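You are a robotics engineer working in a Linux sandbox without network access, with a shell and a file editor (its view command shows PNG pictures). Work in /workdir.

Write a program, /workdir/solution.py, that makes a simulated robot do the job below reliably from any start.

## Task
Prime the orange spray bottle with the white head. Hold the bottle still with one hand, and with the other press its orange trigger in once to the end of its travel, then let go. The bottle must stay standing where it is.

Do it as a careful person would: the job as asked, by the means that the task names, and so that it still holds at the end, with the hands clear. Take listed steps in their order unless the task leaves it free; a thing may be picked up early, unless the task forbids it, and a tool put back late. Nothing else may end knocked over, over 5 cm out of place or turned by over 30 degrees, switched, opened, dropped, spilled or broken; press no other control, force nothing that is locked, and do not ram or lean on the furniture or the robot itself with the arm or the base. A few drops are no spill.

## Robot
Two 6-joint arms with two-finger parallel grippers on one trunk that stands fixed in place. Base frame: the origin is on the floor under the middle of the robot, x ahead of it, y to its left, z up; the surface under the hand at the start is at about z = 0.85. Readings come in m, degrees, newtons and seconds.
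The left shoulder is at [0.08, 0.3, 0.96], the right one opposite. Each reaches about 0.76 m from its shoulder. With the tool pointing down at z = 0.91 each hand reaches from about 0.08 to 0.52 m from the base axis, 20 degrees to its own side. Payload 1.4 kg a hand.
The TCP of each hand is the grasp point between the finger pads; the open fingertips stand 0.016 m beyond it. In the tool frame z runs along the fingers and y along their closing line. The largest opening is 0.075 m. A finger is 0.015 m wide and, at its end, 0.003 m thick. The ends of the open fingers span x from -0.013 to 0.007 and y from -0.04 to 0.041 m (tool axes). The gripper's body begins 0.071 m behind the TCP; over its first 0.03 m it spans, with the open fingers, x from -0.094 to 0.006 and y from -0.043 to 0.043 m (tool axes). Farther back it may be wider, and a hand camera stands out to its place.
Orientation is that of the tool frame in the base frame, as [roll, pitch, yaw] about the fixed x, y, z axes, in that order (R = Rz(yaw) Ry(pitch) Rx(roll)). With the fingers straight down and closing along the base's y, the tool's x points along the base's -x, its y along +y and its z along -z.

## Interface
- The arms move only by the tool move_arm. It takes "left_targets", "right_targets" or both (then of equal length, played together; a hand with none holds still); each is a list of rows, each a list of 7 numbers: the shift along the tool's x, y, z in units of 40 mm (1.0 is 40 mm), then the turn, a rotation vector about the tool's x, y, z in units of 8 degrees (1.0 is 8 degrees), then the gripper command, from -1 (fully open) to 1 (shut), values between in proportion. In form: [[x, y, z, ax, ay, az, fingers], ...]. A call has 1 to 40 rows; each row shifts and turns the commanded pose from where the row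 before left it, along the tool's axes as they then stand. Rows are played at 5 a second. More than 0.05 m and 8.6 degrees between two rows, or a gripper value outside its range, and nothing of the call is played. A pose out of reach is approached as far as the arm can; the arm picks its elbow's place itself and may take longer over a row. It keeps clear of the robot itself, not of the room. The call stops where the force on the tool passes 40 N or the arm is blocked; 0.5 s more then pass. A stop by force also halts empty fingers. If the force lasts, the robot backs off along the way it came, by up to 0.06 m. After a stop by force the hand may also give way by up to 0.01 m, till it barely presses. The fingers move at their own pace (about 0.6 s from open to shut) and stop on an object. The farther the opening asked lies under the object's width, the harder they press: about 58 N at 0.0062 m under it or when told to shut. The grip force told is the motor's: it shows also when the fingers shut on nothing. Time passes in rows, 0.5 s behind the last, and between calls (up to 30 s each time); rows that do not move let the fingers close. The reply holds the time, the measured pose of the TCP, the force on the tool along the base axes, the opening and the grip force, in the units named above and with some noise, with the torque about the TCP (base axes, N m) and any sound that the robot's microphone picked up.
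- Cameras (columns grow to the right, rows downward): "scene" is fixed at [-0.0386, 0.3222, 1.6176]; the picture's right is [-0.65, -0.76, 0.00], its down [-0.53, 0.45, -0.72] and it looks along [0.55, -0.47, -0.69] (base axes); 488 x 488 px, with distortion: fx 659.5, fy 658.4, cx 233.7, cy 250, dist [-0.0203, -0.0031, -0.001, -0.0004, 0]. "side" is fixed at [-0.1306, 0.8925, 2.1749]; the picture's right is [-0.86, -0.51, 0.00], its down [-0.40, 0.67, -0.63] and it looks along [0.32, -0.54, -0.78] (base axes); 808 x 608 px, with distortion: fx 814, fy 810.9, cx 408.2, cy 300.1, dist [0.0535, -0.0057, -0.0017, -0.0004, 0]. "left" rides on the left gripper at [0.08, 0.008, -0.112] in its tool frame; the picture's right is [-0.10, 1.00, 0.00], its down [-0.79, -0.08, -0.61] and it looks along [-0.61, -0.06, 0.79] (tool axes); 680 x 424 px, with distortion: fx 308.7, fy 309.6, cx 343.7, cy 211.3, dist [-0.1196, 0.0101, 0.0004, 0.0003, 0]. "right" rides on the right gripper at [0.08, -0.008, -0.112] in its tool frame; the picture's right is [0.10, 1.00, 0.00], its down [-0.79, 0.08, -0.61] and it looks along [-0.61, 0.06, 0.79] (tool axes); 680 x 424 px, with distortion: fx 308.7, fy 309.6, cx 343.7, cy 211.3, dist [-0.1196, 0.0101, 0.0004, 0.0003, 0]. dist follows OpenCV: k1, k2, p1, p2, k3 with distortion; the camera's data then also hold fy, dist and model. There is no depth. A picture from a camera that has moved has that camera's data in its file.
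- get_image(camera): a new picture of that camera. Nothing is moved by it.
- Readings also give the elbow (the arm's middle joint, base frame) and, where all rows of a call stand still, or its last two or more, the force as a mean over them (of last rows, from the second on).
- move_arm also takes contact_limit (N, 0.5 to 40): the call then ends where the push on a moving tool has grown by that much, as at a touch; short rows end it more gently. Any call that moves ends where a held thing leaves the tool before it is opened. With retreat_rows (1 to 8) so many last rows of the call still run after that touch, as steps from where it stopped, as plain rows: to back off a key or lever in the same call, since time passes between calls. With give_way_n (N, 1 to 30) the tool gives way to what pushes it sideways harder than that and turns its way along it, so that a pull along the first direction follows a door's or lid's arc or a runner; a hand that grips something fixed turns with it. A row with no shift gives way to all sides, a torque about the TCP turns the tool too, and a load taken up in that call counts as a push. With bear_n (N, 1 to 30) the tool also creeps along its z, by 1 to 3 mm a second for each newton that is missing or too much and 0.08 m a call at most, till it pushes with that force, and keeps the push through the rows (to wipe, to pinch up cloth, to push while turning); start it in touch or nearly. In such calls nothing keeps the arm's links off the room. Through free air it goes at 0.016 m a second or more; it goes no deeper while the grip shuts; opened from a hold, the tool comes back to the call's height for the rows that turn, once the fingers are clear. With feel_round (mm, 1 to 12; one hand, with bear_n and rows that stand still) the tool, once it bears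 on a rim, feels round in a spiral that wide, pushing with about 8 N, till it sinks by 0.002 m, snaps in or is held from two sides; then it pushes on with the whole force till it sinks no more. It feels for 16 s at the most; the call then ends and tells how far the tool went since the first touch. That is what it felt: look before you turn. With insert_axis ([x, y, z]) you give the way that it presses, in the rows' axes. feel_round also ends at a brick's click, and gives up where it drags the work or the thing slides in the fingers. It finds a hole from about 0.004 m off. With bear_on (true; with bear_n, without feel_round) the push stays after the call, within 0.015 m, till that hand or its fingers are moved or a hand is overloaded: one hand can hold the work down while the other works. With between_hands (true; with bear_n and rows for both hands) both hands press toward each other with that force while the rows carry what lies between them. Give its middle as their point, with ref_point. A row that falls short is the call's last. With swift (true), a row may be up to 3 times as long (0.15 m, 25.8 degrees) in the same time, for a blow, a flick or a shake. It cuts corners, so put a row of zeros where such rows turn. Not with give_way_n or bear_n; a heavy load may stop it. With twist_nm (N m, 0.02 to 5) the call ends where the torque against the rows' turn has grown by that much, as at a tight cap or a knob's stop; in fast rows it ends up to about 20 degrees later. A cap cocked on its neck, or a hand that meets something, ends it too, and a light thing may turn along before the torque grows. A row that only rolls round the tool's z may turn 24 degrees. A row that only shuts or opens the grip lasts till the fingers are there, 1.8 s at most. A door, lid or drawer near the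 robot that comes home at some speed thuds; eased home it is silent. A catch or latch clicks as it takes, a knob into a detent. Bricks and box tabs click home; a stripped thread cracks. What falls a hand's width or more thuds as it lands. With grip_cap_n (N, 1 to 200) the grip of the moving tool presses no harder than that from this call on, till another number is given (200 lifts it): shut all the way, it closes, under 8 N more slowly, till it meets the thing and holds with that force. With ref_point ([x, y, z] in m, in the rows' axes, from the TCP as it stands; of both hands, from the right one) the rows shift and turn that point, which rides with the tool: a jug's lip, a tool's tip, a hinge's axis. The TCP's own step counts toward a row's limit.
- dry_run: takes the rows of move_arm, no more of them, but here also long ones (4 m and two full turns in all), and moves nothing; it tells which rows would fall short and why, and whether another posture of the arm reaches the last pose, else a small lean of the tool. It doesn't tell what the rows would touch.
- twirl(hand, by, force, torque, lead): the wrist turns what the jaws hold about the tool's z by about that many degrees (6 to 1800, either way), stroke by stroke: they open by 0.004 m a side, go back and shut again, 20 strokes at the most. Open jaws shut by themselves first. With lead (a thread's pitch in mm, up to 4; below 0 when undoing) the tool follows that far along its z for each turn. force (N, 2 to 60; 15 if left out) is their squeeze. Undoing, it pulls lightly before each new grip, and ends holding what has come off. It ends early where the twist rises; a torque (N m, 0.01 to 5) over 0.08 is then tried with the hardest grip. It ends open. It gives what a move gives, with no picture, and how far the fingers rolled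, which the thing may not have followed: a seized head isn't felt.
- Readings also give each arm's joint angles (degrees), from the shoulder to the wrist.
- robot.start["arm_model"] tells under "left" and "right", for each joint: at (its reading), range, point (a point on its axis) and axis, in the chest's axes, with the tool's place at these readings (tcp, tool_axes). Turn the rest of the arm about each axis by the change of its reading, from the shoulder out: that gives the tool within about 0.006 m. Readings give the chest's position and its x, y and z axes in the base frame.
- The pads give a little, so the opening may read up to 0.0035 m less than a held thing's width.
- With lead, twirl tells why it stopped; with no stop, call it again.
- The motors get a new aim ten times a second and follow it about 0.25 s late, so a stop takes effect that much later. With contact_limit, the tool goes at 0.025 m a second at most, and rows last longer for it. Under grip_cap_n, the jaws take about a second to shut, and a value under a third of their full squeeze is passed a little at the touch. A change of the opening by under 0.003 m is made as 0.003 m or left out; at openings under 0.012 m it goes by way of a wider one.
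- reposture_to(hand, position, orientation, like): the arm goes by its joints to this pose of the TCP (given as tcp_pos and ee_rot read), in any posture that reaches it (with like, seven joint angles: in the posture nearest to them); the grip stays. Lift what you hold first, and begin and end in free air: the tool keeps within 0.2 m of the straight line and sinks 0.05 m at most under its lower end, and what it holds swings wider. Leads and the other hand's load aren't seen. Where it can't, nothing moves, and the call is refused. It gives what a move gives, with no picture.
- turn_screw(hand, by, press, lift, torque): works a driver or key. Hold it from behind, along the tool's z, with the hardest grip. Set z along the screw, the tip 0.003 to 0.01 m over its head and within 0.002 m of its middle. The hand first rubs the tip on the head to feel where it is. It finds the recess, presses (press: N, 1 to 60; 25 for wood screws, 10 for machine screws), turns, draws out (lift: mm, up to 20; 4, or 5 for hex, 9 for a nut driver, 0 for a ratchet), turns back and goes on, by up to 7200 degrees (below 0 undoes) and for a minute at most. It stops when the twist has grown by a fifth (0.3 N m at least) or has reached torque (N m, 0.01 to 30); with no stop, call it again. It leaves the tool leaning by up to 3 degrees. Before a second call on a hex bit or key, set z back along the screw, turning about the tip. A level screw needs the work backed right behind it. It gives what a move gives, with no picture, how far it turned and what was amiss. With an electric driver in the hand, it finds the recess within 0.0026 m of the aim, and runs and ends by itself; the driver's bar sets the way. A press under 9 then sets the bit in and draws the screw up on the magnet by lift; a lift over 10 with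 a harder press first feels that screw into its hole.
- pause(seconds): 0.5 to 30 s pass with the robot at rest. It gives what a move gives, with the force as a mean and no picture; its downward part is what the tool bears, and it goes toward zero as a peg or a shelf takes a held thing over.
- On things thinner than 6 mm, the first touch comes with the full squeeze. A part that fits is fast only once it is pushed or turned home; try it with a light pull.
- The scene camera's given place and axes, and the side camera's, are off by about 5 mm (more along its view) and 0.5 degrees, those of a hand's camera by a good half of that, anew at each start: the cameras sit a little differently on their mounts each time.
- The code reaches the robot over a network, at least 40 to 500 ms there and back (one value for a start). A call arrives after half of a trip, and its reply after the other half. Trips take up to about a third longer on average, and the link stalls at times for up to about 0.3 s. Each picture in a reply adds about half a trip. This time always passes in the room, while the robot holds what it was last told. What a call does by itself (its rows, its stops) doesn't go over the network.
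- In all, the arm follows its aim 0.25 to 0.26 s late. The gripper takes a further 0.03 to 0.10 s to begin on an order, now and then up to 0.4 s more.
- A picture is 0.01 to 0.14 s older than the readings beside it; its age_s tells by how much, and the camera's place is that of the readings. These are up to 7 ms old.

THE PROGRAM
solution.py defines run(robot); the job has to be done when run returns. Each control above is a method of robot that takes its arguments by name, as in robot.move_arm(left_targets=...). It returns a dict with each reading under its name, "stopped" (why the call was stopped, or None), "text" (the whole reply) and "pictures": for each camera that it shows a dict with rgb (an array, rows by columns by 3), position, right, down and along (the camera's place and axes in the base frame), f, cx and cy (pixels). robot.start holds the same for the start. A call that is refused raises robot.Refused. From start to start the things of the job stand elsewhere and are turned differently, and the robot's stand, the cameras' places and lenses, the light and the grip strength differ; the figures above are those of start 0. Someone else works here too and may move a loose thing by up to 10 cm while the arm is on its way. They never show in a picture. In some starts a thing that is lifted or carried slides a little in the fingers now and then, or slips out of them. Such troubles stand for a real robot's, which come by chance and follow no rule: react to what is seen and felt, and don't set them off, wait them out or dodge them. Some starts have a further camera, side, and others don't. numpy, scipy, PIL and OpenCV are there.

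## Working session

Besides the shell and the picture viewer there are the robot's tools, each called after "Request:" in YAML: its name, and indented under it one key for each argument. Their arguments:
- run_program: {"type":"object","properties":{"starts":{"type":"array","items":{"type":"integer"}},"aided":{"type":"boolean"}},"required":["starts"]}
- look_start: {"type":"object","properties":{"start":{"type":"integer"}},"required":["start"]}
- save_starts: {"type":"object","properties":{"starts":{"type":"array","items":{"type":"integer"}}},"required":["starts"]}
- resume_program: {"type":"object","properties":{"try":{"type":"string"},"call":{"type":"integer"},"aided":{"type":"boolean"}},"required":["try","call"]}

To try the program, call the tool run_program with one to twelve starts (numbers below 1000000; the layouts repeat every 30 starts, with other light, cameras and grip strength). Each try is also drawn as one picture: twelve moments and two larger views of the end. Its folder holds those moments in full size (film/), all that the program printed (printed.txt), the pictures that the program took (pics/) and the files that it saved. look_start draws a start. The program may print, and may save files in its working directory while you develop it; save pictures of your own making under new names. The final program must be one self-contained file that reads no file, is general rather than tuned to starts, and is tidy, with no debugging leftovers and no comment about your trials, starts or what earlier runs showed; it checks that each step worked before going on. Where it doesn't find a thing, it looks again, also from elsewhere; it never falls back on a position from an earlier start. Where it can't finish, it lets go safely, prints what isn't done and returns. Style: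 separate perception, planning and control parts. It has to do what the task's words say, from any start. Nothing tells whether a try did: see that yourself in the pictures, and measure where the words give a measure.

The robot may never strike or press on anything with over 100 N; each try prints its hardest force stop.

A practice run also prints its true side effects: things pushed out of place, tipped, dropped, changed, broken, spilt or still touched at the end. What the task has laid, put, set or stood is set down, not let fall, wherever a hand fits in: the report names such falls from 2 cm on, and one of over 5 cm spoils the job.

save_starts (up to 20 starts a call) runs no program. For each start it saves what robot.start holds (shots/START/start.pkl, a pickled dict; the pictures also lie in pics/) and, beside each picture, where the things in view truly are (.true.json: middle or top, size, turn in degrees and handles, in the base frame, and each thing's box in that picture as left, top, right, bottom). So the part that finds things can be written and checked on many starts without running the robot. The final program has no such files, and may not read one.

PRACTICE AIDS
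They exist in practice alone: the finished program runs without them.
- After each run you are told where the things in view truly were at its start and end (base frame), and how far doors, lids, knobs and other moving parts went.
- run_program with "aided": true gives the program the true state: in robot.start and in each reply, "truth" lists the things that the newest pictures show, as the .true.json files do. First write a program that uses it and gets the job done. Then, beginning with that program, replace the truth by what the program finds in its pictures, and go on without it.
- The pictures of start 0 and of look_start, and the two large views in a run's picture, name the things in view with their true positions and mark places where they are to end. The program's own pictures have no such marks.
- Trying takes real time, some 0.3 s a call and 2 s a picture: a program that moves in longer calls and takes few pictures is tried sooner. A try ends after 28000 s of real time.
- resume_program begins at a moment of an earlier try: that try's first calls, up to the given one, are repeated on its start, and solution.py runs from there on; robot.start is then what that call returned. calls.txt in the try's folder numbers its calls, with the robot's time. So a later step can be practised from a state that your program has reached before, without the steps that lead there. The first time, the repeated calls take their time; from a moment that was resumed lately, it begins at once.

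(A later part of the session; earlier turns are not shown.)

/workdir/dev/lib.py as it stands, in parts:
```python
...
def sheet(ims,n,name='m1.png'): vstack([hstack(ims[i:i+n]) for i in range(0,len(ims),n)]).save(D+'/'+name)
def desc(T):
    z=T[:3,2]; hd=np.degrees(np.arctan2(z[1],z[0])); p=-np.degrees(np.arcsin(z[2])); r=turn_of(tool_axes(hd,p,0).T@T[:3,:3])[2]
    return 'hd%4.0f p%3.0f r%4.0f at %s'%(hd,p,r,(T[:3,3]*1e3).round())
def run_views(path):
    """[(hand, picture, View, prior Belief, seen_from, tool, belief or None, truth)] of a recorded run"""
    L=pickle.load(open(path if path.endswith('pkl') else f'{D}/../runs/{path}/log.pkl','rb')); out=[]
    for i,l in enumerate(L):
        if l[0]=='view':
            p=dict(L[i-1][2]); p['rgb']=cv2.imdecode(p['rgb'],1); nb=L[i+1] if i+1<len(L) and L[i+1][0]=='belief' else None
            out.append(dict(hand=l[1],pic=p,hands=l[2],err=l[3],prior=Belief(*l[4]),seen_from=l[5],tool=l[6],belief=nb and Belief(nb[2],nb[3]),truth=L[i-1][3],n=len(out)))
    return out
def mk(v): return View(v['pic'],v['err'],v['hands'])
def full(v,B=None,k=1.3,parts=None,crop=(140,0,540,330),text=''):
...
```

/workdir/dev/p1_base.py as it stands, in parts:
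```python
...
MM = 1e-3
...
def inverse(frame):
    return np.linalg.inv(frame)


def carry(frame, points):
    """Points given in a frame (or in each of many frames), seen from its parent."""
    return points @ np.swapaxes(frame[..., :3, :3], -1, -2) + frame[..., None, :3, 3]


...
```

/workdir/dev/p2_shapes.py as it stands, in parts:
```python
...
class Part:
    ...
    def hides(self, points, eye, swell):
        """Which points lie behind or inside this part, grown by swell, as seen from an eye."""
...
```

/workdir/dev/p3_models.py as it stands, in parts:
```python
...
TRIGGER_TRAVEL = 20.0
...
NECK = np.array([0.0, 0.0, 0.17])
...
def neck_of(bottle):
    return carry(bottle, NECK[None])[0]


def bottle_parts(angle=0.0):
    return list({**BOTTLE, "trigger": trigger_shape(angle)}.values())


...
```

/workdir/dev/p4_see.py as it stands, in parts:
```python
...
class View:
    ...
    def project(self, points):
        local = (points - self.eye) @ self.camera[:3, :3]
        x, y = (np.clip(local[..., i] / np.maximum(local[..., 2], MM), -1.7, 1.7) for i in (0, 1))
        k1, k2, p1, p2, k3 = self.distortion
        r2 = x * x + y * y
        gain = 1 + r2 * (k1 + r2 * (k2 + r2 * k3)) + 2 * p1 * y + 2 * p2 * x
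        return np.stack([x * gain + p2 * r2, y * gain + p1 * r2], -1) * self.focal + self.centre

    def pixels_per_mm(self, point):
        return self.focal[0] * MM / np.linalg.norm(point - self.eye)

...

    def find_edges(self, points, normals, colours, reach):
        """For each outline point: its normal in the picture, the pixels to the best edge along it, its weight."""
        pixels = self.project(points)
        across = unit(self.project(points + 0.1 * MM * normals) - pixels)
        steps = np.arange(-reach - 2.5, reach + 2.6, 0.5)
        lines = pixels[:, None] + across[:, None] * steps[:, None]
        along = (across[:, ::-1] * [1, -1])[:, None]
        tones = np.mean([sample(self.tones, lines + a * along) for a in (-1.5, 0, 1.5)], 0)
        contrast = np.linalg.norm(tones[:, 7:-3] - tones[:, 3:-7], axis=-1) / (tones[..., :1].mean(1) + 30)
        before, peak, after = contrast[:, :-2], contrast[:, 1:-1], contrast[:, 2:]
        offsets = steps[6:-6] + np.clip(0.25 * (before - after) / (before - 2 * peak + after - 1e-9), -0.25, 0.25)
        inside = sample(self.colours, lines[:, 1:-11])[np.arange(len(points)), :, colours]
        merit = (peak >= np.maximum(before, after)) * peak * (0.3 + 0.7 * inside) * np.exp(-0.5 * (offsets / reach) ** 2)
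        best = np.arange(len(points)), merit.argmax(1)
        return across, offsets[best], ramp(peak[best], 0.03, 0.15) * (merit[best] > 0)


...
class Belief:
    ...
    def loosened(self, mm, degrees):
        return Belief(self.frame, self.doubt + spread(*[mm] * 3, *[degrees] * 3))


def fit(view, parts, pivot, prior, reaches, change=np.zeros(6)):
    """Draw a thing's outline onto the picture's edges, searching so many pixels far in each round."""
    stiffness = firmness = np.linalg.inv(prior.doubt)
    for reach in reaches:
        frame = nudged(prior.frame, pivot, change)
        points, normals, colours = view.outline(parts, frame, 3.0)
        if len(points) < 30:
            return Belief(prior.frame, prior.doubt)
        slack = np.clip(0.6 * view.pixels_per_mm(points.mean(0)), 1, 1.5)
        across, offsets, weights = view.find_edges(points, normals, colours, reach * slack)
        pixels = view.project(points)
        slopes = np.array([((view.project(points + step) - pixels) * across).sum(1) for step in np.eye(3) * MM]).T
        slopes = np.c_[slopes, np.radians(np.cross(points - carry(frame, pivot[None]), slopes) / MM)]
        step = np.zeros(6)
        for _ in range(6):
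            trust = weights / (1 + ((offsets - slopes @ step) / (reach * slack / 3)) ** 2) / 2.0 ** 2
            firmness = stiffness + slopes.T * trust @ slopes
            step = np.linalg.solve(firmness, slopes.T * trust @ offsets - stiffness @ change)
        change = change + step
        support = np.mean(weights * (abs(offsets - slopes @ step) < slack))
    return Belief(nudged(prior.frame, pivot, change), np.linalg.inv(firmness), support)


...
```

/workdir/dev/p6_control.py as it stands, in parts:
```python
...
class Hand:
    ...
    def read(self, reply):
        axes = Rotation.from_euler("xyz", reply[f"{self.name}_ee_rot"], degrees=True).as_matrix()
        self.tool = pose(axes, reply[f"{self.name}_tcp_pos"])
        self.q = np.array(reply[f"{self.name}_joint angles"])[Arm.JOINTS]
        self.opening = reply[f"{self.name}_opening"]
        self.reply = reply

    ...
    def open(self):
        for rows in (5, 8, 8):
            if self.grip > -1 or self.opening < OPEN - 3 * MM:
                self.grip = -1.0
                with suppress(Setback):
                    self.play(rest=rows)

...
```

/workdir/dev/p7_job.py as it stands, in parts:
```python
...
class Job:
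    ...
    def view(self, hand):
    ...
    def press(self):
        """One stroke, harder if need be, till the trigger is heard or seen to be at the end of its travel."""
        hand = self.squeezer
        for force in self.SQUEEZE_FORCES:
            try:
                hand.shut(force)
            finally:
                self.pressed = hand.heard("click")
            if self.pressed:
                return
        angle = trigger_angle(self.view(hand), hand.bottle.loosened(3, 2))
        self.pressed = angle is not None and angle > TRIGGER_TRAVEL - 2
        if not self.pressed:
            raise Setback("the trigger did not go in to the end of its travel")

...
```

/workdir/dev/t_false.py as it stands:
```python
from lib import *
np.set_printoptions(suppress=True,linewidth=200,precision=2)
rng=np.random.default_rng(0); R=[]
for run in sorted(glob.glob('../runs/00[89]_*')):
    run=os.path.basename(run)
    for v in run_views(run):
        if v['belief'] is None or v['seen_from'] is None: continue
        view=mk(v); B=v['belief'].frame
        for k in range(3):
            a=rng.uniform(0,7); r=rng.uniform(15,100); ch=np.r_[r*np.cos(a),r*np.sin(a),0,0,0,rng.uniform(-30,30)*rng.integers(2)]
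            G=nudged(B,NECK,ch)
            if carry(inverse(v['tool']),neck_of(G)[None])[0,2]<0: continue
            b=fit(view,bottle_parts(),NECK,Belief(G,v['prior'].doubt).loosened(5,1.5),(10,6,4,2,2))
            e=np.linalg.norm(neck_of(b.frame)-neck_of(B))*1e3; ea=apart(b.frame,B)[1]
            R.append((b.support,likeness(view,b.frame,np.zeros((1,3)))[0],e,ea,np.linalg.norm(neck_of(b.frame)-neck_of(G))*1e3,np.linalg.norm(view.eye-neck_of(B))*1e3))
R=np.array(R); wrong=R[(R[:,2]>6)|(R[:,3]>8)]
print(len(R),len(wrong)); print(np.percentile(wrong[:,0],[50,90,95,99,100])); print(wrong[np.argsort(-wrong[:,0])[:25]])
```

Request:
run_program:
  starts: [14,16,17,18,19,20,21,22]
  aided: true

```text
start 14: the program ran to its end; ended at 106 s after 60 calls; force stops 0; side effects: none; picture: runs/010_start14/film.png
truly, at the start (base frame, m): bike degreaser bottle middle [0.621, 0.189, 0.962], turned -121.0 degrees; bike degreaser bottle trigger middle [0.637, 0.215, 1.03], turned to -0.0 degrees (shut 0.0, open 20.0); microfibre cloth middle [0.53, -0.462, 0.853], its own corners [[0.42, -0.367, 0.854], [0.435, -0.569, 0.853], [0.639, -0.557, 0.855], [0.626, -0.352, 0.856]], 100% lying open; nail brush middle [0.67, -0.32, 0.867], turned -5.0 degrees; yellow harness brake connector middle [0.699, 0.289, 0.865], turned -60.0 degrees; wiring harness middle [0.695, 0.339, 0.857], turned 163.0 degrees; yellow-ringed harness brake connector middle [0.707, 0.328, 0.864], turned -121.0 degrees; blue-ringed harness throttle connector middle [0.709, 0.303, 0.868], turned -80.0 degrees; lock ring middle [0.7, -0.23, 0.9], turned -90.0 degrees; green harness display connector middle [0.72, 0.301, 0.876], turned -59.0 degrees; harness branch middle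 [0.729, 0.349, 0.869]; harness branch middle [0.732, 0.344, 0.865]; harness branch middle [0.733, 0.347, 0.858]; harness cable middle [0.74, 0.319, 0.859]; harness branch middle [0.739, 0.34, 0.859]; harness main connector middle [0.744, 0.288, 0.856], turned 56.0 degrees
truly, at the end (base frame, m): bike degreaser bottle middle [0.622, 0.189, 0.962], turned -121.0 degrees; bike degreaser bottle trigger middle [0.638, 0.216, 1.03], turned to -0.0 degrees (shut 0.0, open 20.0); microfibre cloth middle [0.53, -0.462, 0.853], its own corners [[0.42, -0.367, 0.854], [0.435, -0.569, 0.853], [0.639, -0.557, 0.855], [0.626, -0.352, 0.856]], 100% lying open; nail brush middle [0.67, -0.32, 0.867], turned -5.0 degrees; wiring harness middle [0.695, 0.339, 0.857], turned 163.0 degrees; yellow harness brake connector middle [0.699, 0.289, 0.865], turned -60.0 degrees; yellow-ringed harness brake connector middle [0.707, 0.328, 0.864], turned -121.0 degrees; blue-ringed harness throttle connector middle [0.709, 0.303, 0.868], turned -80.0 degrees; lock ring middle [0.7, -0.23, 0.9], turned -90.0 degrees; green harness display connector middle [0.72, 0.301, 0.876], turned -59.0 degrees; harness branch middle [0.729, 0.349, 0.869]; harness branch middle [0.732, 0.344, 0.865]; harness branch middle [0.733, 0.347, 0.858]; harness branch middle [0.739, 0.34, 0.859]; harness cable middle [0.74, 0.319, 0.859]; sponge middle [0.63, -0.63, 0.866]
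truly, parts that move: bike degreaser bottle trigger turns from 0 (shut) to 20 (open) degrees: -0 at the start, -0 to 20 on the way, -0 at the end; right brake handle turns from 0 (shut) to 22 (open) degrees: -0 at the start, -0 to -0 on the way, -0 at the end; right barrel adjuster turns from 0 (shut) to 1800 (open) degrees: 0 at the start, 0 to 0 on the way, 0 at the end; left brake handle turns from 0 (shut) to 22 (open) degrees: -0 at the start, -0 to -0 on the way, -0 at the end; left barrel adjuster turns from 0 (shut) to 1800 (open) degrees: 0 at the start, 0 to 0 on the way, 0 at the end
SHUT right 30 0.0239 ; SHUT left 30 0.0498 click; seen 19.0; The bottle is primed.
cpu 28, t 105, min support 0.77

start 16: the program ran to its end; ended at 102 s after 52 calls; force stops 0; side effects: none; picture: runs/010_start16/film.png
truly, at the start (base frame, m): bike degreaser bottle middle [0.526, 0.041, 0.962], turned 56.0 degrees; bike degreaser bottle trigger middle [0.509, 0.016, 1.03], turned to -0.0 degrees (shut 0.0, open 20.0); nail brush middle [0.57, -0.37, 0.867], turned -5.0 degrees; wiring harness middle [0.595, 0.289, 0.857], turned 163.0 degrees; lock ring middle [0.6, -0.28, 0.9], turned -90.0 degrees; yellow-ringed harness brake connector middle [0.607, 0.278, 0.864], turned -121.0 degrees; yellow harness brake connector middle [0.599, 0.239, 0.865], turned -60.0 degrees; blue-ringed harness throttle connector middle [0.609, 0.253, 0.868], turned -80.0 degrees; microfibre cloth middle [0.43, -0.512, 0.853], its own corners [[0.32, -0.417, 0.854], [0.335, -0.619, 0.853], [0.539, -0.607, 0.855], [0.526, -0.402, 0.856]], 100% lying open; green harness display connector middle [0.62, 0.251, 0.876], turned -59.0 degrees; harness branch middle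 [0.629, 0.299, 0.869]; harness branch middle [0.632, 0.294, 0.865]; harness branch middle [0.633, 0.297, 0.858]; harness branch middle [0.639, 0.29, 0.859]; harness cable middle [0.64, 0.269, 0.859]; harness main connector middle [0.644, 0.238, 0.856], turned 56.0 degrees
truly, at the end (base frame, m): bike degreaser bottle middle [0.527, 0.041, 0.962], turned 56.0 degrees; bike degreaser bottle trigger middle [0.51, 0.016, 1.03], turned to -0.0 degrees (shut 0.0, open 20.0); microfibre cloth middle [0.43, -0.512, 0.853], its own corners [[0.32, -0.417, 0.854], [0.335, -0.619, 0.853], [0.539, -0.607, 0.855], [0.526, -0.402, 0.856]], 100% lying open; nail brush middle [0.57, -0.37, 0.867], turned -5.0 degrees; lock ring middle [0.6, -0.28, 0.9], turned -90.0 degrees; wiring harness middle [0.595, 0.289, 0.857], turned 163.0 degrees; yellow-ringed harness brake connector middle [0.607, 0.278, 0.864], turned -121.0 degrees; blue-ringed harness throttle connector middle [0.609, 0.253, 0.868], turned -80.0 degrees; yellow harness brake connector middle [0.599, 0.239, 0.865], turned -60.0 degrees; green harness display connector middle [0.62, 0.251, 0.876], turned -59.0 degrees; harness branch middle [0.629, 0.299, 0.869]; harness branch middle [0.632, 0.294, 0.865]; harness branch middle [0.633, 0.297, 0.858]; harness branch middle [0.639, 0.29, 0.859]; harness cable middle [0.64, 0.269, 0.859]; harness main connector middle [0.644, 0.238, 0.856], turned 56.0 degrees
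truly, parts that move: bike degreaser bottle trigger turns from 0 (shut) to 20 (open) degrees: -0 at the start, -0 to 20 on the way, -0 at the end; right brake handle turns from 0 (shut) to 22 (open) degrees: -0 at the start, -0 to -0 on the way, -0 at the end; left brake handle turns from 0 (shut) to 22 (open) degrees: -0 at the start, -0 to -0 on the way, -0 at the end; left barrel adjuster turns from 0 (shut) to 1800 (open) degrees: 0 at the start, 0 to 0 on the way, 0 at the end
SHUT right 30 0.0238 ; SHUT left 30 0.0508 click; seen 20.0; The bottle is primed.
cpu 34, t 100, min support 0.73

start 17: the program ran to its end; ended at 113 s after 61 calls; force stops 0; side effects: none; picture: runs/010_start17/film.png
truly, at the start (base frame, m): bike degreaser bottle middle [0.486, 0.215, 0.962], turned -55.0 degrees; bike degreaser bottle trigger middle [0.468, 0.24, 1.03], turned to -0.0 degrees (shut 0.0, open 20.0); microfibre cloth middle [0.48, -0.512, 0.853], its own corners [[0.37, -0.417, 0.854], [0.385, -0.619, 0.853], [0.589, -0.607, 0.855], [0.576, -0.402, 0.856]], 100% lying open; nail brush middle [0.62, -0.37, 0.867], turned -5.0 degrees; lock ring middle [0.65, -0.28, 0.9], turned -90.0 degrees; wiring harness middle [0.645, 0.289, 0.857], turned 163.0 degrees; yellow harness brake connector middle [0.649, 0.239, 0.865], turned -60.0 degrees; yellow-ringed harness brake connector middle [0.657, 0.278, 0.864], turned -121.0 degrees; green harness display connector middle [0.67, 0.251, 0.876], turned -59.0 degrees; harness branch middle [0.679, 0.299, 0.869]; harness branch middle [0.682, 0.294, 0.865]; harness branch middle [0.683, 0.297, 0.858]; harness branch middle [0.689, 0.29, 0.859]; harness cable middle [0.69, 0.269, 0.859];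 charging plug middle [0.73, -0.503, 0.856], turned 97.0 degrees; harness main connector middle [0.694, 0.238, 0.856], turned 56.0 degrees
truly, at the end (base frame, m): bike degreaser bottle middle [0.487, 0.215, 0.962], turned -55.0 degrees; bike degreaser bottle trigger middle [0.47, 0.24, 1.03], turned to -0.0 degrees (shut 0.0, open 20.0); microfibre cloth middle [0.48, -0.512, 0.853], its own corners [[0.37, -0.417, 0.854], [0.385, -0.619, 0.853], [0.589, -0.607, 0.855], [0.576, -0.402, 0.856]], 100% lying open; nail brush middle [0.62, -0.37, 0.867], turned -5.0 degrees; lock ring middle [0.65, -0.28, 0.9], turned -90.0 degrees; wiring harness middle [0.645, 0.289, 0.857], turned 163.0 degrees; yellow-ringed harness brake connector middle [0.657, 0.278, 0.864], turned -121.0 degrees; blue-ringed harness throttle connector middle [0.659, 0.253, 0.868], turned -80.0 degrees; yellow harness brake connector middle [0.649, 0.239, 0.865], turned -60.0 degrees; harness branch middle [0.679, 0.299, 0.869]; green harness display connector middle [0.67, 0.251, 0.876], turned -59.0 degrees; harness branch middle [0.682, 0.294, 0.865]; harness branch middle [0.683, 0.297, 0.858]; harness branch middle [0.689, 0.29, 0.859]; test lead plug middle [0.641, 0.616, 0.855], turned 96.0 degrees; harness cable middle [0.69, 0.269, 0.859]
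truly, parts that move: bike degreaser bottle trigger turns from 0 (shut) to 20 (open) degrees: -0 at the start, -0 to 20 on the way, -0 at the end; right brake handle turns from 0 (shut) to 22 (open) degrees: -0 at the start, -0 to -0 on the way, -0 at the end; left brake handle turns from 0 (shut) to 22 (open) degrees: -0 at the start, -0 to -0 on the way, -0 at the end; right barrel adjuster turns from 0 (shut) to 1800 (open) degrees: 0 at the start, 0 to 0 on the way, 0 at the end
SHUT left 30 0.024 ; SHUT right 30 0.0495 click; seen 20.0; The bottle is primed.
cpu 31, t 112, min support 0.75

start 18: the program ran to its end; ended at 105 s after 54 calls; force stops 0; side effects: none; picture: runs/010_start18/film.png
truly, at the start (base frame, m): bike degreaser bottle middle [0.457, 0.135, 0.962], turned 131.0 degrees; bike degreaser bottle trigger middle [0.476, 0.111, 1.03], turned to -0.0 degrees (shut 0.0, open 20.0); nail brush middle [0.57, -0.37, 0.867], turned -5.0 degrees; wiring harness middle [0.595, 0.289, 0.857], turned 163.0 degrees; lock ring middle [0.6, -0.28, 0.9], turned -90.0 degrees; yellow-ringed harness brake connector middle [0.607, 0.278, 0.864], turned -121.0 degrees; yellow harness brake connector middle [0.599, 0.239, 0.865], turned -60.0 degrees; blue-ringed harness throttle connector middle [0.609, 0.253, 0.868], turned -80.0 degrees; microfibre cloth middle [0.43, -0.512, 0.853], its own corners [[0.32, -0.417, 0.854], [0.335, -0.619, 0.853], [0.539, -0.607, 0.855], [0.526, -0.402, 0.856]], 100% lying open; green harness display connector middle [0.62, 0.251, 0.876], turned -59.0 degrees; harness branch middle [0.629, 0.299, 0.869]; harness branch middle [0.632, 0.294, 0.865]; harness branch middle [0.633, 0.297, 0.858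]; harness branch middle [0.639, 0.29, 0.859]; harness cable middle [0.64, 0.269, 0.859]; harness main connector middle [0.644, 0.238, 0.856], turned 56.0 degrees
truly, at the end (base frame, m): bike degreaser bottle middle [0.458, 0.134, 0.962], turned 131.0 degrees; bike degreaser bottle trigger middle [0.478, 0.111, 1.03], turned to -0.0 degrees (shut 0.0, open 20.0); microfibre cloth middle [0.43, -0.512, 0.853], its own corners [[0.32, -0.417, 0.854], [0.335, -0.619, 0.853], [0.539, -0.607, 0.855], [0.526, -0.402, 0.856]], 100% lying open; nail brush middle [0.57, -0.37, 0.867], turned -5.0 degrees; lock ring middle [0.6, -0.28, 0.9], turned -90.0 degrees; wiring harness middle [0.595, 0.289, 0.857], turned 163.0 degrees; yellow-ringed harness brake connector middle [0.607, 0.278, 0.864], turned -121.0 degrees; blue-ringed harness throttle connector middle [0.609, 0.253, 0.868], turned -80.0 degrees; yellow harness brake connector middle [0.599, 0.239, 0.865], turned -60.0 degrees; green harness display connector middle [0.62, 0.251, 0.876], turned -59.0 degrees; harness branch middle [0.629, 0.299, 0.869]; harness branch middle [0.632, 0.294, 0.865]; harness branch middle [0.633, 0.297, 0.858]; harness branch middle [0.639, 0.29, 0.859]; harness cable middle [0.64, 0.269, 0.859]; harness main connector middle [0.644, 0.238, 0.856], turned 56.0 degrees
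truly, parts that move: bike degreaser bottle trigger turns from 0 (shut) to 20 (open) degrees: -0 at the start, -0 to 20 on the way, -0 at the end; left brake handle turns from 0 (shut) to 22 (open) degrees: -0 at the start, -0 to -0 on the way, -0 at the end; right brake handle turns from 0 (shut) to 22 (open) degrees: -0 at the start, -0 to -0 on the way, -0 at the end
SHUT left 30 0.0239 ; SHUT right 30 0.0511 click; seen 20.0; The bottle is primed.
cpu 29, t 103, min support 0.79

start 19: the program ran to its end; ended at 108 s after 59 calls; force stops 0; side effects: none; picture: runs/010_start19/film.png
truly, at the start (base frame, m): bike degreaser bottle middle [0.554, 0.037, 0.962], turned -163.0 degrees; bike degreaser bottle trigger middle [0.583, 0.046, 1.03], turned to -0.0 degrees (shut 0.0, open 20.0); microfibre cloth middle [0.48, -0.462, 0.853], its own corners [[0.37, -0.367, 0.854], [0.385, -0.569, 0.853], [0.589, -0.557, 0.855], [0.576, -0.352, 0.856]], 100% lying open; nail brush middle [0.62, -0.32, 0.867], turned -5.0 degrees; yellow harness brake connector middle [0.649, 0.289, 0.865], turned -60.0 degrees; wiring harness middle [0.645, 0.339, 0.857], turned 163.0 degrees; yellow-ringed harness brake connector middle [0.657, 0.328, 0.864], turned -121.0 degrees; blue-ringed harness throttle connector middle [0.659, 0.303, 0.868], turned -80.0 degrees; lock ring middle [0.65, -0.23, 0.9], turned -90.0 degrees; green harness display connector middle [0.67, 0.301, 0.876], turned -59.0 degrees; harness branch middle [0.679, 0.349, 0.869]; harness branch middle [0.682, 0.344, 0.865]; harness branch middle [0.683, 0.347, 0.858]; harness cable middle [0.69, 0.319, 0.859]; harness branch middle [0.689, 0.34, 0.859]; harness main connector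 middle [0.694, 0.288, 0.856], turned 56.0 degrees
truly, at the end (base frame, m): bike degreaser bottle middle [0.556, 0.037, 0.962], turned -163.0 degrees; bike degreaser bottle trigger middle [0.585, 0.046, 1.03], turned to -0.0 degrees (shut 0.0, open 20.0); microfibre cloth middle [0.48, -0.462, 0.853], its own corners [[0.37, -0.367, 0.854], [0.385, -0.569, 0.853], [0.589, -0.557, 0.855], [0.576, -0.352, 0.856]], 100% lying open; nail brush middle [0.62, -0.32, 0.867], turned -5.0 degrees; lock ring middle [0.65, -0.23, 0.9], turned -90.0 degrees; wiring harness middle [0.645, 0.339, 0.857], turned 163.0 degrees; yellow harness brake connector middle [0.649, 0.289, 0.865], turned -60.0 degrees; yellow-ringed harness brake connector middle [0.657, 0.328, 0.864], turned -121.0 degrees; blue-ringed harness throttle connector middle [0.659, 0.303, 0.868], turned -80.0 degrees; green harness display connector middle [0.67, 0.301, 0.876], turned -59.0 degrees; harness branch middle [0.679, 0.349, 0.869]; harness branch middle [0.682, 0.344, 0.865]; harness branch middle [0.683, 0.347, 0.858]; harness branch middle [0.689, 0.34, 0.859]; harness cable middle [0.69, 0.319, 0.859]; sponge middle [0.58, -0.63, 0.866]
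truly, parts that move: bike degreaser bottle trigger turns from 0 (shut) to 20 (open) degrees: -0 at the start, -0 to 20 on the way, -0 at the end; right brake handle turns from 0 (shut) to 22 (open) degrees: -0 at the start, -0 to -0 on the way, -0 at the end; left brake handle turns from 0 (shut) to 22 (open) degrees: -0 at the start, -0 to -0 on the way, -0 at the end; left barrel adjuster turns from 0 (shut) to 1800 (open) degrees: 0 at the start, 0 to 0 on the way, 0 at the end
SHUT right 30 0.024 ; SHUT left 30 0.0539 click; seen 20.0; The bottle is primed.
cpu 31, t 106, min support 0.77

start 20: the program ran to its end; ended at 107 s after 54 calls; force stops 0; side effects: none; picture: runs/010_start20/film.png
truly, at the start (base frame, m): bike degreaser bottle middle [0.5, -0.251, 0.962], turned -16.0 degrees; bike degreaser bottle trigger middle [0.47, -0.242, 1.03], turned to -0.0 degrees (shut 0.0, open 20.0); wiring harness middle [0.695, 0.239, 0.857], turned 163.0 degrees; yellow-ringed harness brake connector middle [0.707, 0.228, 0.864], turned -121.0 degrees; yellow harness brake connector middle [0.699, 0.189, 0.865], turned -60.0 degrees; blue-ringed harness throttle connector middle [0.709, 0.203, 0.868], turned -80.0 degrees; green harness display connector middle [0.72, 0.201, 0.876], turned -59.0 degrees; harness branch middle [0.729, 0.249, 0.869]; harness branch middle [0.732, 0.244, 0.865]; microfibre cloth middle [0.53, -0.562, 0.853], its own corners [[0.42, -0.467, 0.854], [0.435, -0.669, 0.853], [0.639, -0.657, 0.855], [0.626, -0.452, 0.856]], 100% lying open; harness branch middle [0.733, 0.247, 0.858]; harness branch middle [0.739, 0.24, 0.859]; harness cable middle [0.74, 0.219, 0.859]; harness main connector middle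 [0.744, 0.188, 0.856], turned 56.0 degrees; nail brush middle [0.67, -0.42, 0.867], turned -5.0 degrees; test lead plug middle [0.691, 0.566, 0.855], turned 96.0 degrees
truly, at the end (base frame, m): bike degreaser bottle middle [0.501, -0.249, 0.962], turned -16.0 degrees; bike degreaser bottle trigger middle [0.471, -0.241, 1.03], turned to -0.0 degrees (shut 0.0, open 20.0); microfibre cloth middle [0.53, -0.562, 0.853], its own corners [[0.42, -0.467, 0.854], [0.435, -0.669, 0.853], [0.639, -0.657, 0.855], [0.626, -0.452, 0.856]], 100% lying open; nail brush middle [0.67, -0.42, 0.867], turned -5.0 degrees; lock ring middle [0.7, -0.33, 0.9], turned -90.0 degrees; wiring harness middle [0.695, 0.239, 0.857], turned 163.0 degrees; yellow-ringed harness brake connector middle [0.707, 0.228, 0.864], turned -121.0 degrees; yellow harness brake connector middle [0.699, 0.189, 0.865], turned -60.0 degrees; blue-ringed harness throttle connector middle [0.709, 0.203, 0.868], turned -80.0 degrees; harness branch middle [0.729, 0.249, 0.869]; green harness display connector middle [0.72, 0.201, 0.876], turned -59.0 degrees
truly, parts that move: bike degreaser bottle trigger turns from 0 (shut) to 20 (open) degrees: -0 at the start, -0 to 20 on the way, -0 at the end; left brake handle turns from 0 (shut) to 22 (open) degrees: -0 at the start, -0 to -0 on the way, -0 at the end
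SHUT left 30 0.0238 ; SHUT right 30 0.0491 click; seen 20.0; The bottle is primed.
cpu 30, t 106, min support 0.61

start 21: the program ran to its end; ended at 99 s after 51 calls; force stops 0; side effects: none; picture: runs/010_start21/film.png
truly, at the start (base frame, m): bike degreaser bottle middle [0.44, 0.173, 0.962], turned 157.0 degrees; bike degreaser bottle trigger middle [0.468, 0.161, 1.03], turned to -0.0 degrees (shut 0.0, open 20.0); nail brush middle [0.57, -0.37, 0.867], turned -5.0 degrees; wiring harness middle [0.595, 0.289, 0.857], turned 163.0 degrees; lock ring middle [0.6, -0.28, 0.9], turned -90.0 degrees; yellow-ringed harness brake connector middle [0.607, 0.278, 0.864], turned -121.0 degrees; yellow harness brake connector middle [0.599, 0.239, 0.865], turned -60.0 degrees; microfibre cloth middle [0.43, -0.512, 0.853], its own corners [[0.32, -0.417, 0.854], [0.335, -0.619, 0.853], [0.539, -0.607, 0.855], [0.526, -0.402, 0.856]], 100% lying open; blue-ringed harness throttle connector middle [0.609, 0.253, 0.868], turned -80.0 degrees; green harness display connector middle [0.62, 0.251, 0.876], turned -59.0 degrees; harness branch middle [0.629, 0.299, 0.869]; harness branch middle [0.632, 0.294, 0.865]; harness branch middle [0.633, 0.297, 0.858]; harness branch middle [0.639, 0.29, 0.859]; harness cable middle [0.64, 0.269, 0.859]; harness main connector middle [0.644, 0.238, 0.856], turned 56.0 degrees
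truly, at the end (base frame, m): bike degreaser bottle middle [0.44, 0.173, 0.962], turned 157.0 degrees; bike degreaser bottle trigger middle [0.468, 0.161, 1.03], turned to -0.0 degrees (shut 0.0, open 20.0); microfibre cloth middle [0.43, -0.512, 0.853], its own corners [[0.32, -0.417, 0.854], [0.335, -0.619, 0.853], [0.539, -0.607, 0.855], [0.526, -0.402, 0.856]], 100% lying open; nail brush middle [0.57, -0.37, 0.867], turned -5.0 degrees; lock ring middle [0.6, -0.28, 0.9], turned -90.0 degrees; wiring harness middle [0.595, 0.289, 0.857], turned 163.0 degrees; yellow-ringed harness brake connector middle [0.607, 0.278, 0.864], turned -121.0 degrees; blue-ringed harness throttle connector middle [0.609, 0.253, 0.868], turned -80.0 degrees; yellow harness brake connector middle [0.599, 0.239, 0.865], turned -60.0 degrees; green harness display connector middle [0.62, 0.251, 0.876], turned -59.0 degrees; harness branch middle [0.629, 0.299, 0.869]; harness branch middle [0.632, 0.294, 0.865]; harness branch middle [0.633, 0.297, 0.858]; harness branch middle [0.639, 0.29, 0.859]; harness cable middle [0.64, 0.269, 0.859]; harness main connector middle [0.644, 0.238, 0.856], turned 56.0 degrees
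truly, parts that move: bike degreaser bottle trigger turns from 0 (shut) to 20 (open) degrees: -0 at the start, -0 to 20 on the way, -0 at the end; left brake handle turns from 0 (shut) to 22 (open) degrees: -0 at the start, -0 to -0 on the way, -0 at the end; right brake handle turns from 0 (shut) to 22 (open) degrees: -0 at the start, -0 to -0 on the way, -0 at the end
SHUT left 30 0.0238 ; SHUT right 30 0.0518 click; seen 20.0; The bottle is primed.
cpu 29, t 97, min support 0.77

start 22: the program ran to its end; ended at 111 s after 54 calls; force stops 0; side effects: none; picture: runs/010_start22/film.png
truly, at the start (base frame, m): bike degreaser bottle middle [0.455, 0.084, 0.962], turned 21.0 degrees; bike degreaser bottle trigger middle [0.426, 0.073, 1.03], turned to -0.0 degrees (shut 0.0, open 20.0); nail brush middle [0.62, -0.42, 0.867], turned -5.0 degrees; lock ring middle [0.65, -0.33, 0.9], turned -90.0 degrees; wiring harness middle [0.645, 0.239, 0.857], turned 163.0 degrees; yellow-ringed harness brake connector middle [0.657, 0.228, 0.864], turned -121.0 degrees; yellow harness brake connector middle [0.649, 0.189, 0.865], turned -60.0 degrees; blue-ringed harness throttle connector middle [0.659, 0.203, 0.868], turned -80.0 degrees; microfibre cloth middle [0.48, -0.562, 0.853], its own corners [[0.37, -0.467, 0.854], [0.385, -0.669, 0.853], [0.589, -0.657, 0.855], [0.576, -0.452, 0.856]], 100% lying open; harness branch middle [0.679, 0.249, 0.869]; green harness display connector middle [0.67, 0.201, 0.876], turned -59.0 degrees; harness branch middle [0.682, 0.244, 0.865]; harness branch middle [0.683, 0.247, 0.858]; harness branch middle [0.689, 0.24, 0.859]; harness cable middle [0.69, 0.219, 0.859]; harness main connector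 middle [0.694, 0.188, 0.856], turned 56.0 degrees
truly, at the end (base frame, m): bike degreaser bottle middle [0.455, 0.085, 0.962], turned 22.0 degrees; bike degreaser bottle trigger middle [0.427, 0.074, 1.03], turned to -0.0 degrees (shut 0.0, open 20.0); microfibre cloth middle [0.48, -0.562, 0.853], its own corners [[0.37, -0.467, 0.854], [0.385, -0.669, 0.853], [0.589, -0.657, 0.855], [0.576, -0.452, 0.856]], 100% lying open; lock ring middle [0.65, -0.33, 0.9], turned -90.0 degrees; nail brush middle [0.62, -0.42, 0.867], turned -5.0 degrees; wiring harness middle [0.645, 0.239, 0.857], turned 163.0 degrees; yellow-ringed harness brake connector middle [0.657, 0.228, 0.864], turned -121.0 degrees; blue-ringed harness throttle connector middle [0.659, 0.203, 0.868], turned -80.0 degrees; yellow harness brake connector middle [0.649, 0.189, 0.865], turned -60.0 degrees; harness branch middle [0.679, 0.249, 0.869]; green harness display connector middle [0.67, 0.201, 0.876], turned -59.0 degrees; harness branch middle [0.682, 0.244, 0.865]; harness branch middle [0.683, 0.247, 0.858]; harness branch middle [0.689, 0.24, 0.859]; test lead plug middle [0.641, 0.566, 0.855], turned 96.0 degrees; harness cable middle [0.69, 0.219, 0.859]
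truly, parts that move: bike degreaser bottle trigger turns from 0 (shut) to 20 (open) degrees: -0 at the start, -0 to 20 on the way, -0 at the end; left brake handle turns from 0 (shut) to 22 (open) degrees: -0 at the start, -0 to -0 on the way, -0 at the end; right brake handle turns from 0 (shut) to 22 (open) degrees: -0 at the start, -0 to -0 on the way, -0 at the end; left barrel adjuster turns from 0 (shut) to 1800 (open) degrees: 0 at the start, 0 to 0 on the way, 0 at the end
SHUT left 30 0.0238 ; SHUT right 30 0.0488 click; seen None; The bottle is primed.
cpu 32, t 109, min support 0.76
```

```bash
cd /workdir/dev; grep -v reach ../runs/010_start20/detail.txt | cut -c1-170; cat > t1.py <<'E'
from lib import *
np.set_printoptions(suppress=True,linewidth=200,precision=1)
V=run_views('010_start20'); ims=[]
for v in V[-10:-2]: ims.append(full(v,crop=(190,0,490,330),k=1.05))
v=V[-2]; b=fit(mk(v),bottle_parts(20.),NECK,v['prior'].loosened(3,2),(10,6,4,2,2)); ims.append(full(v,b.frame,parts=bottle_parts(20.),crop=(190,0,490,330),k=1.05))
v=run_views('010_start22')[-2]; b=fit(mk(v),bottle_parts(20.),NECK,v['prior'].loosened(3,2),(10,6,4,2,2)); ims.append(full(v,b.frame,parts=bottle_parts(20.),crop=(250,170,420,330),k=2,text='22'))
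sheet(ims,5)
E
python t1.py
```

```text
      TRUTH t=0.0 ([0.5, -0.251, 0.962], -16.0, 0, -0.0)
SIGHT (array([ 0.51 , -0.256,  0.85 ]), array([  0. ,  -0. , 163.5]))
PLAN 0.16 squeezer right hd -92 p 20 r 180 at [ 15.6   0.3 161.8] | hold hd 180 p  0 r  -0 at [ 36.   0. 212.]
 32.0 look right sup 0.96 like 0.86  d [-6.3 -6.1  4.8] [-1.3 -1.2 -0.2]  sd [0.7 0.8 0.7 0.7] | hd-113 p 21 r 177 at [ 77.6 145.8 216. ]
 39.6 look left  sup 0.83 like 0.52  d [-17.4  -8.8 -17.9] [-0.6 -3.3 -0.3]  sd [2.9 1.3 0.8 0.6] | hd 170 p  7 r   0 at [212.9 -22.  220.5]
 39.6 look right sup 0.95 like 0.86  d [-0.2 -0.  -0.1] [ 0.  -0.1  0. ]  sd [0.6 0.7 0.5 0.5] | hd-113 p 21 r 177 at [ 77.9 145.8 216. ]
PLAN 0.23 squeezer right hd -92 p 20 r 180 at [ 15.6   0.3 161.8] | hold hd 180 p  0 r  -0 at [ 36.   0. 212.]
 43.4 look left  sup 0.72 like 0.52  d [-0.  -1.8  3.2] [ 0.4 -0.8  0.8]  sd [1.8 0.8 0.7 0.5] | hd 173 p  5 r   0 at [140.1 -13.3 208.3]
 46.3 look left  sup 0.61 like 0.37  d [ 3.5 -0.4  2.2] [-0.6  0.5 -1.1]  sd [1.3 0.5 0.4 0.3] | hd 178 p  3 r  -1 at [ 85.9  -4.  212.1]
 48.6 look left  sup 0.84 like 0.40  d [1.1 0.6 1.4] [0.4 0.2 0.1]  sd [0.7 0.3 0.4 0.3] | hd-180 p  0 r   1 at [ 54.8  -0.4 210.8]
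 50.1 look left  sup 0.88 like 0.36  d [ 0.8 -0.1  1.2] [ 0.2  0.5 -0.1]  sd [0.5 0.2 0.3 0.3] | hd-179 p  0 r   0 at [ 34.8  -0.8 212.4]
      TRUTH t=54.5 ([0.5, -0.25, 0.962], -17.0, 0, -0.0)
SHUT left (30,) 0.0238 30.7
 54.5 look right sup 0.95 like 0.89  d [ 0.2 -0.2  0.1] [-1.   0.6 -0.6]  sd [0.9 0.9 0.7 0.9] | hd-112 p 23 r 177 at [ 75.7 145.9 219.3]
 57.7 look right sup 0.92 like 0.87  d [ 0.7  2.2 -1. ] [ 0.1 -0.1 -0.2]  sd [0.5 0.7 0.5 0.7] | hd-103 p 20 r-180 at [ 51.   97.8 199.6]
 59.7 look right sup 0.94 like 0.87  d [ 0.4  1.2 -0.3] [ 0.8 -0.6  0.2]  sd [0.3 0.5 0.4 0.6] | hd -98 p 19 r 179 at [ 31.   66.5 187.4]
 62.4 look right sup 0.89 like 0.88  d [-0.1  0.8 -0.2] [ 0.1 -0.3 -0.4]  sd [0.2 0.4 0.3 0.5] | hd -92 p 20 r 180 at [ 16.3  42.3 178.9]
 64.8 look right sup 0.88 like 0.86  d [ 0.8  0.4 -0.6] [-0.   0.3  0.1]  sd [0.2 0.3 0.3 0.5] | hd -92 p 20 r-180 at [ 15.4  26.3 171.4]
 66.2 look right sup 0.93 like 0.91  d [ 0.4  0.1 -0.6] [-0.2  0.   0.2]  sd [0.2 0.2 0.3 0.4] | hd -92 p 21 r-180 at [ 15.3  10.6 167.3]
 67.5 look right sup 0.93 like 0.89  d [ 0.2  0.3 -1.1] [0.1 0.  0.2]  sd [0.2 0.2 0.2 0.4] | hd -92 p 20 r-179 at [ 15.8   0.7 162.9]
      TRUTH t=71.0 ([0.497, -0.251, 0.962], -16.0, 0, 20.0)
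SHUT right (30,) 0.0491 28.8
      TRUTH t=73.1 ([0.501, -0.249, 0.962], -16.0, 0, -0.0)
 92.1 look right sup 0.98 like 0.86  d [-3.4 -4.5  3.9] [0.3 0.  0.4]  sd [0.7 0.8 0.6 0.7] | hd-113 p 20 r 177 at [ 78.7 147.7 215.6]
SIGHT (array([ 0.512, -0.255,  0.85 ]), array([  0.1,   0.4, 163.7]))
```

View /workdir/dev/m1.png

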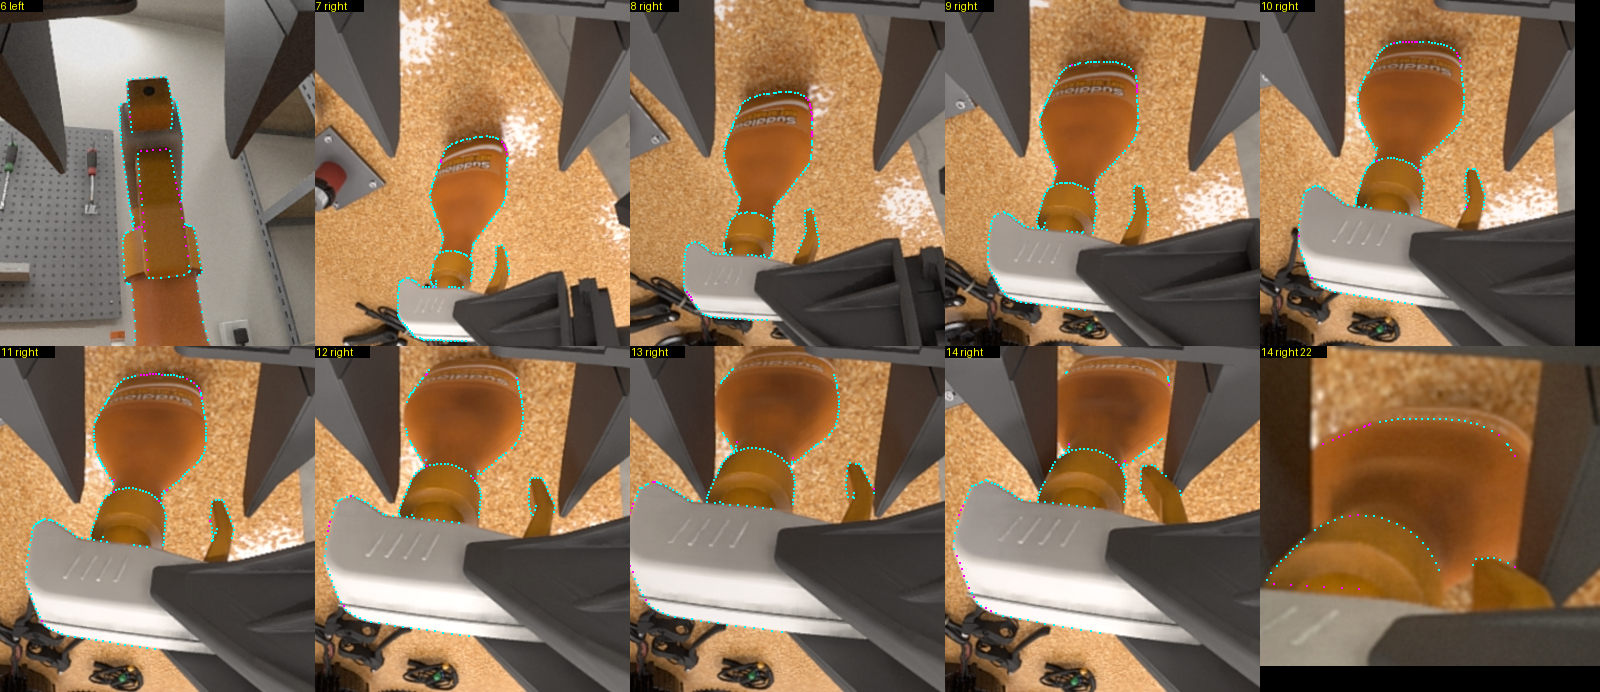

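View /workdir/runs/010_start20/film.png

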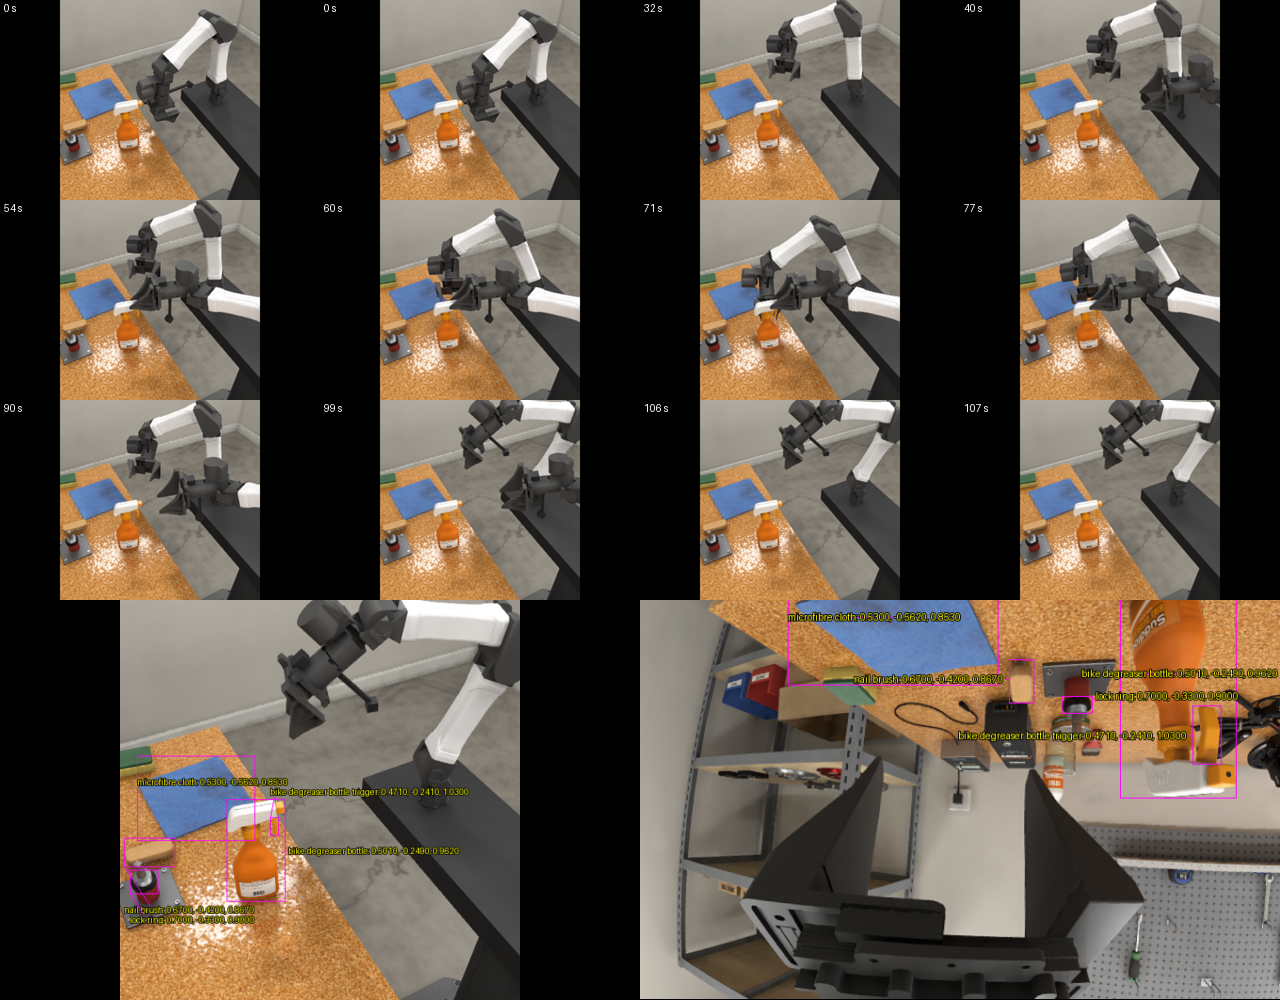

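```bash
cd /workdir/dev; cp p4_see.py old/p4_see_b.py; python - <<'E'
def rep(f,a,b):
    s=open(f).read(); assert s.count(a)==1,(f,a,s.count(a)); open(f,'w').write(s.replace(a,b))
rep('p4_see.py','''    def find_edges(self''','''    def camouflaged(self, parts, frame, points, normals, colours):
        """Which outline points have a part of their own colour behind them."""
        to_frame = inverse(frame)
        behind = carry(to_frame, self.eye + 2 * (points + 2 * MM * normals - self.eye))
        eye = carry(to_frame, self.eye[None])[0]
        return np.any([(colours == part.colour) & part.hides(behind, eye, 0) for part in parts], 0)

    def find_edges(self''')
rep('p4_see.py','''        support = np.mean(weights * (abs(offsets - slopes @ step) < slack))
''','''    expected = np.where(view.camouflaged(parts, frame, points, normals, colours), 0.2, 1)
    support = np.average(weights * (abs(offsets - slopes @ step) < slack), weights=expected)
''')
rep('p7_job.py','''        self.pressed = angle is not None and angle > TRIGGER_TRAVEL - 2
''','''        self.pressed = 0.038 < hand.opening < 0.057 if angle is None else angle > TRIGGER_TRAVEL - 2
''')
E
cat > t1.py <<'E'
from lib import *
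np.set_printoptions(suppress=True,linewidth=200,precision=2)
ims=[];R=[]
for run in sorted(glob.glob('../runs/00[89]_*')+glob.glob('../runs/010_*')):
    run=os.path.basename(run)
    for v in run_views(run):
        if v['belief'] is None: continue
        b=fit(mk(v),bottle_parts(),NECK,v['belief'].loosened(1,.5),(2,2))
        R.append((b.support,run,v))
R.sort(key=lambda r:r[0]); print(np.percentile([r[0] for r in R],[0,1,5,25,50]))
for sup,run,v in R[:5]:
    print('%.2f'%sup,run,v['n'],desc(inverse(v['belief'].frame)@v['tool']))
    c=mk(v).project(neck_of(v['belief'].frame)[None]+[0,0,.005])[0]; w=int(70*mk(v).pixels_per_mm(neck_of(v['belief'].frame)))
    ims.append(full(v,crop=(int(c[0]-w*.7),int(c[1]-w),int(c[0]+w*.7),int(c[1]+w)),k=220/w,text=run))
sheet(ims,5)
E
python t1.py > a.txt & python t_false.py | head -12; wait; cat a.txt
```

```text
588 578
[0.18 0.29 0.34 0.46 0.83]
[[  0.83   0.66   6.57   0.54  27.47 302.93]
 [  0.71   0.67   6.66  19.8   18.86 287.86]
 [  0.58   0.69  10.66   1.66  27.61 299.95]
 [  0.47   0.39  60.81  10.09   3.75 200.48]
 [  0.47  -0.14  32.44  12.24   1.8  120.12]
 [  0.47   0.14  51.82  28.26   2.62 181.49]
 [  0.45   0.65  22.53  15.87  14.68 302.59]
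 [  0.45  -0.25  30.52   3.07   1.3  178.39]
 [  0.44   0.51   8.41   7.22  17.65 293.89]
 [  0.44  -0.26  42.85   1.18   5.42 221.71]
[0.65 0.75 0.79 0.88 0.93]
0.65 010_start20 4 hd 178 p  3 r  -1 at [ 86.  -4. 212.]
0.73 009_start10 3 hd-179 p 11 r   0 at [139.  -2. 230.]
0.73 009_start11 4 hd   8 p  3 r   0 at [-73. -14. 211.]
0.75 010_start22 11 hd -92 p 30 r-180 at [ 15.  22. 173.]
0.75 010_start14 1 hd  -3 p  9 r   3 at [-181.    9.  226.]
```

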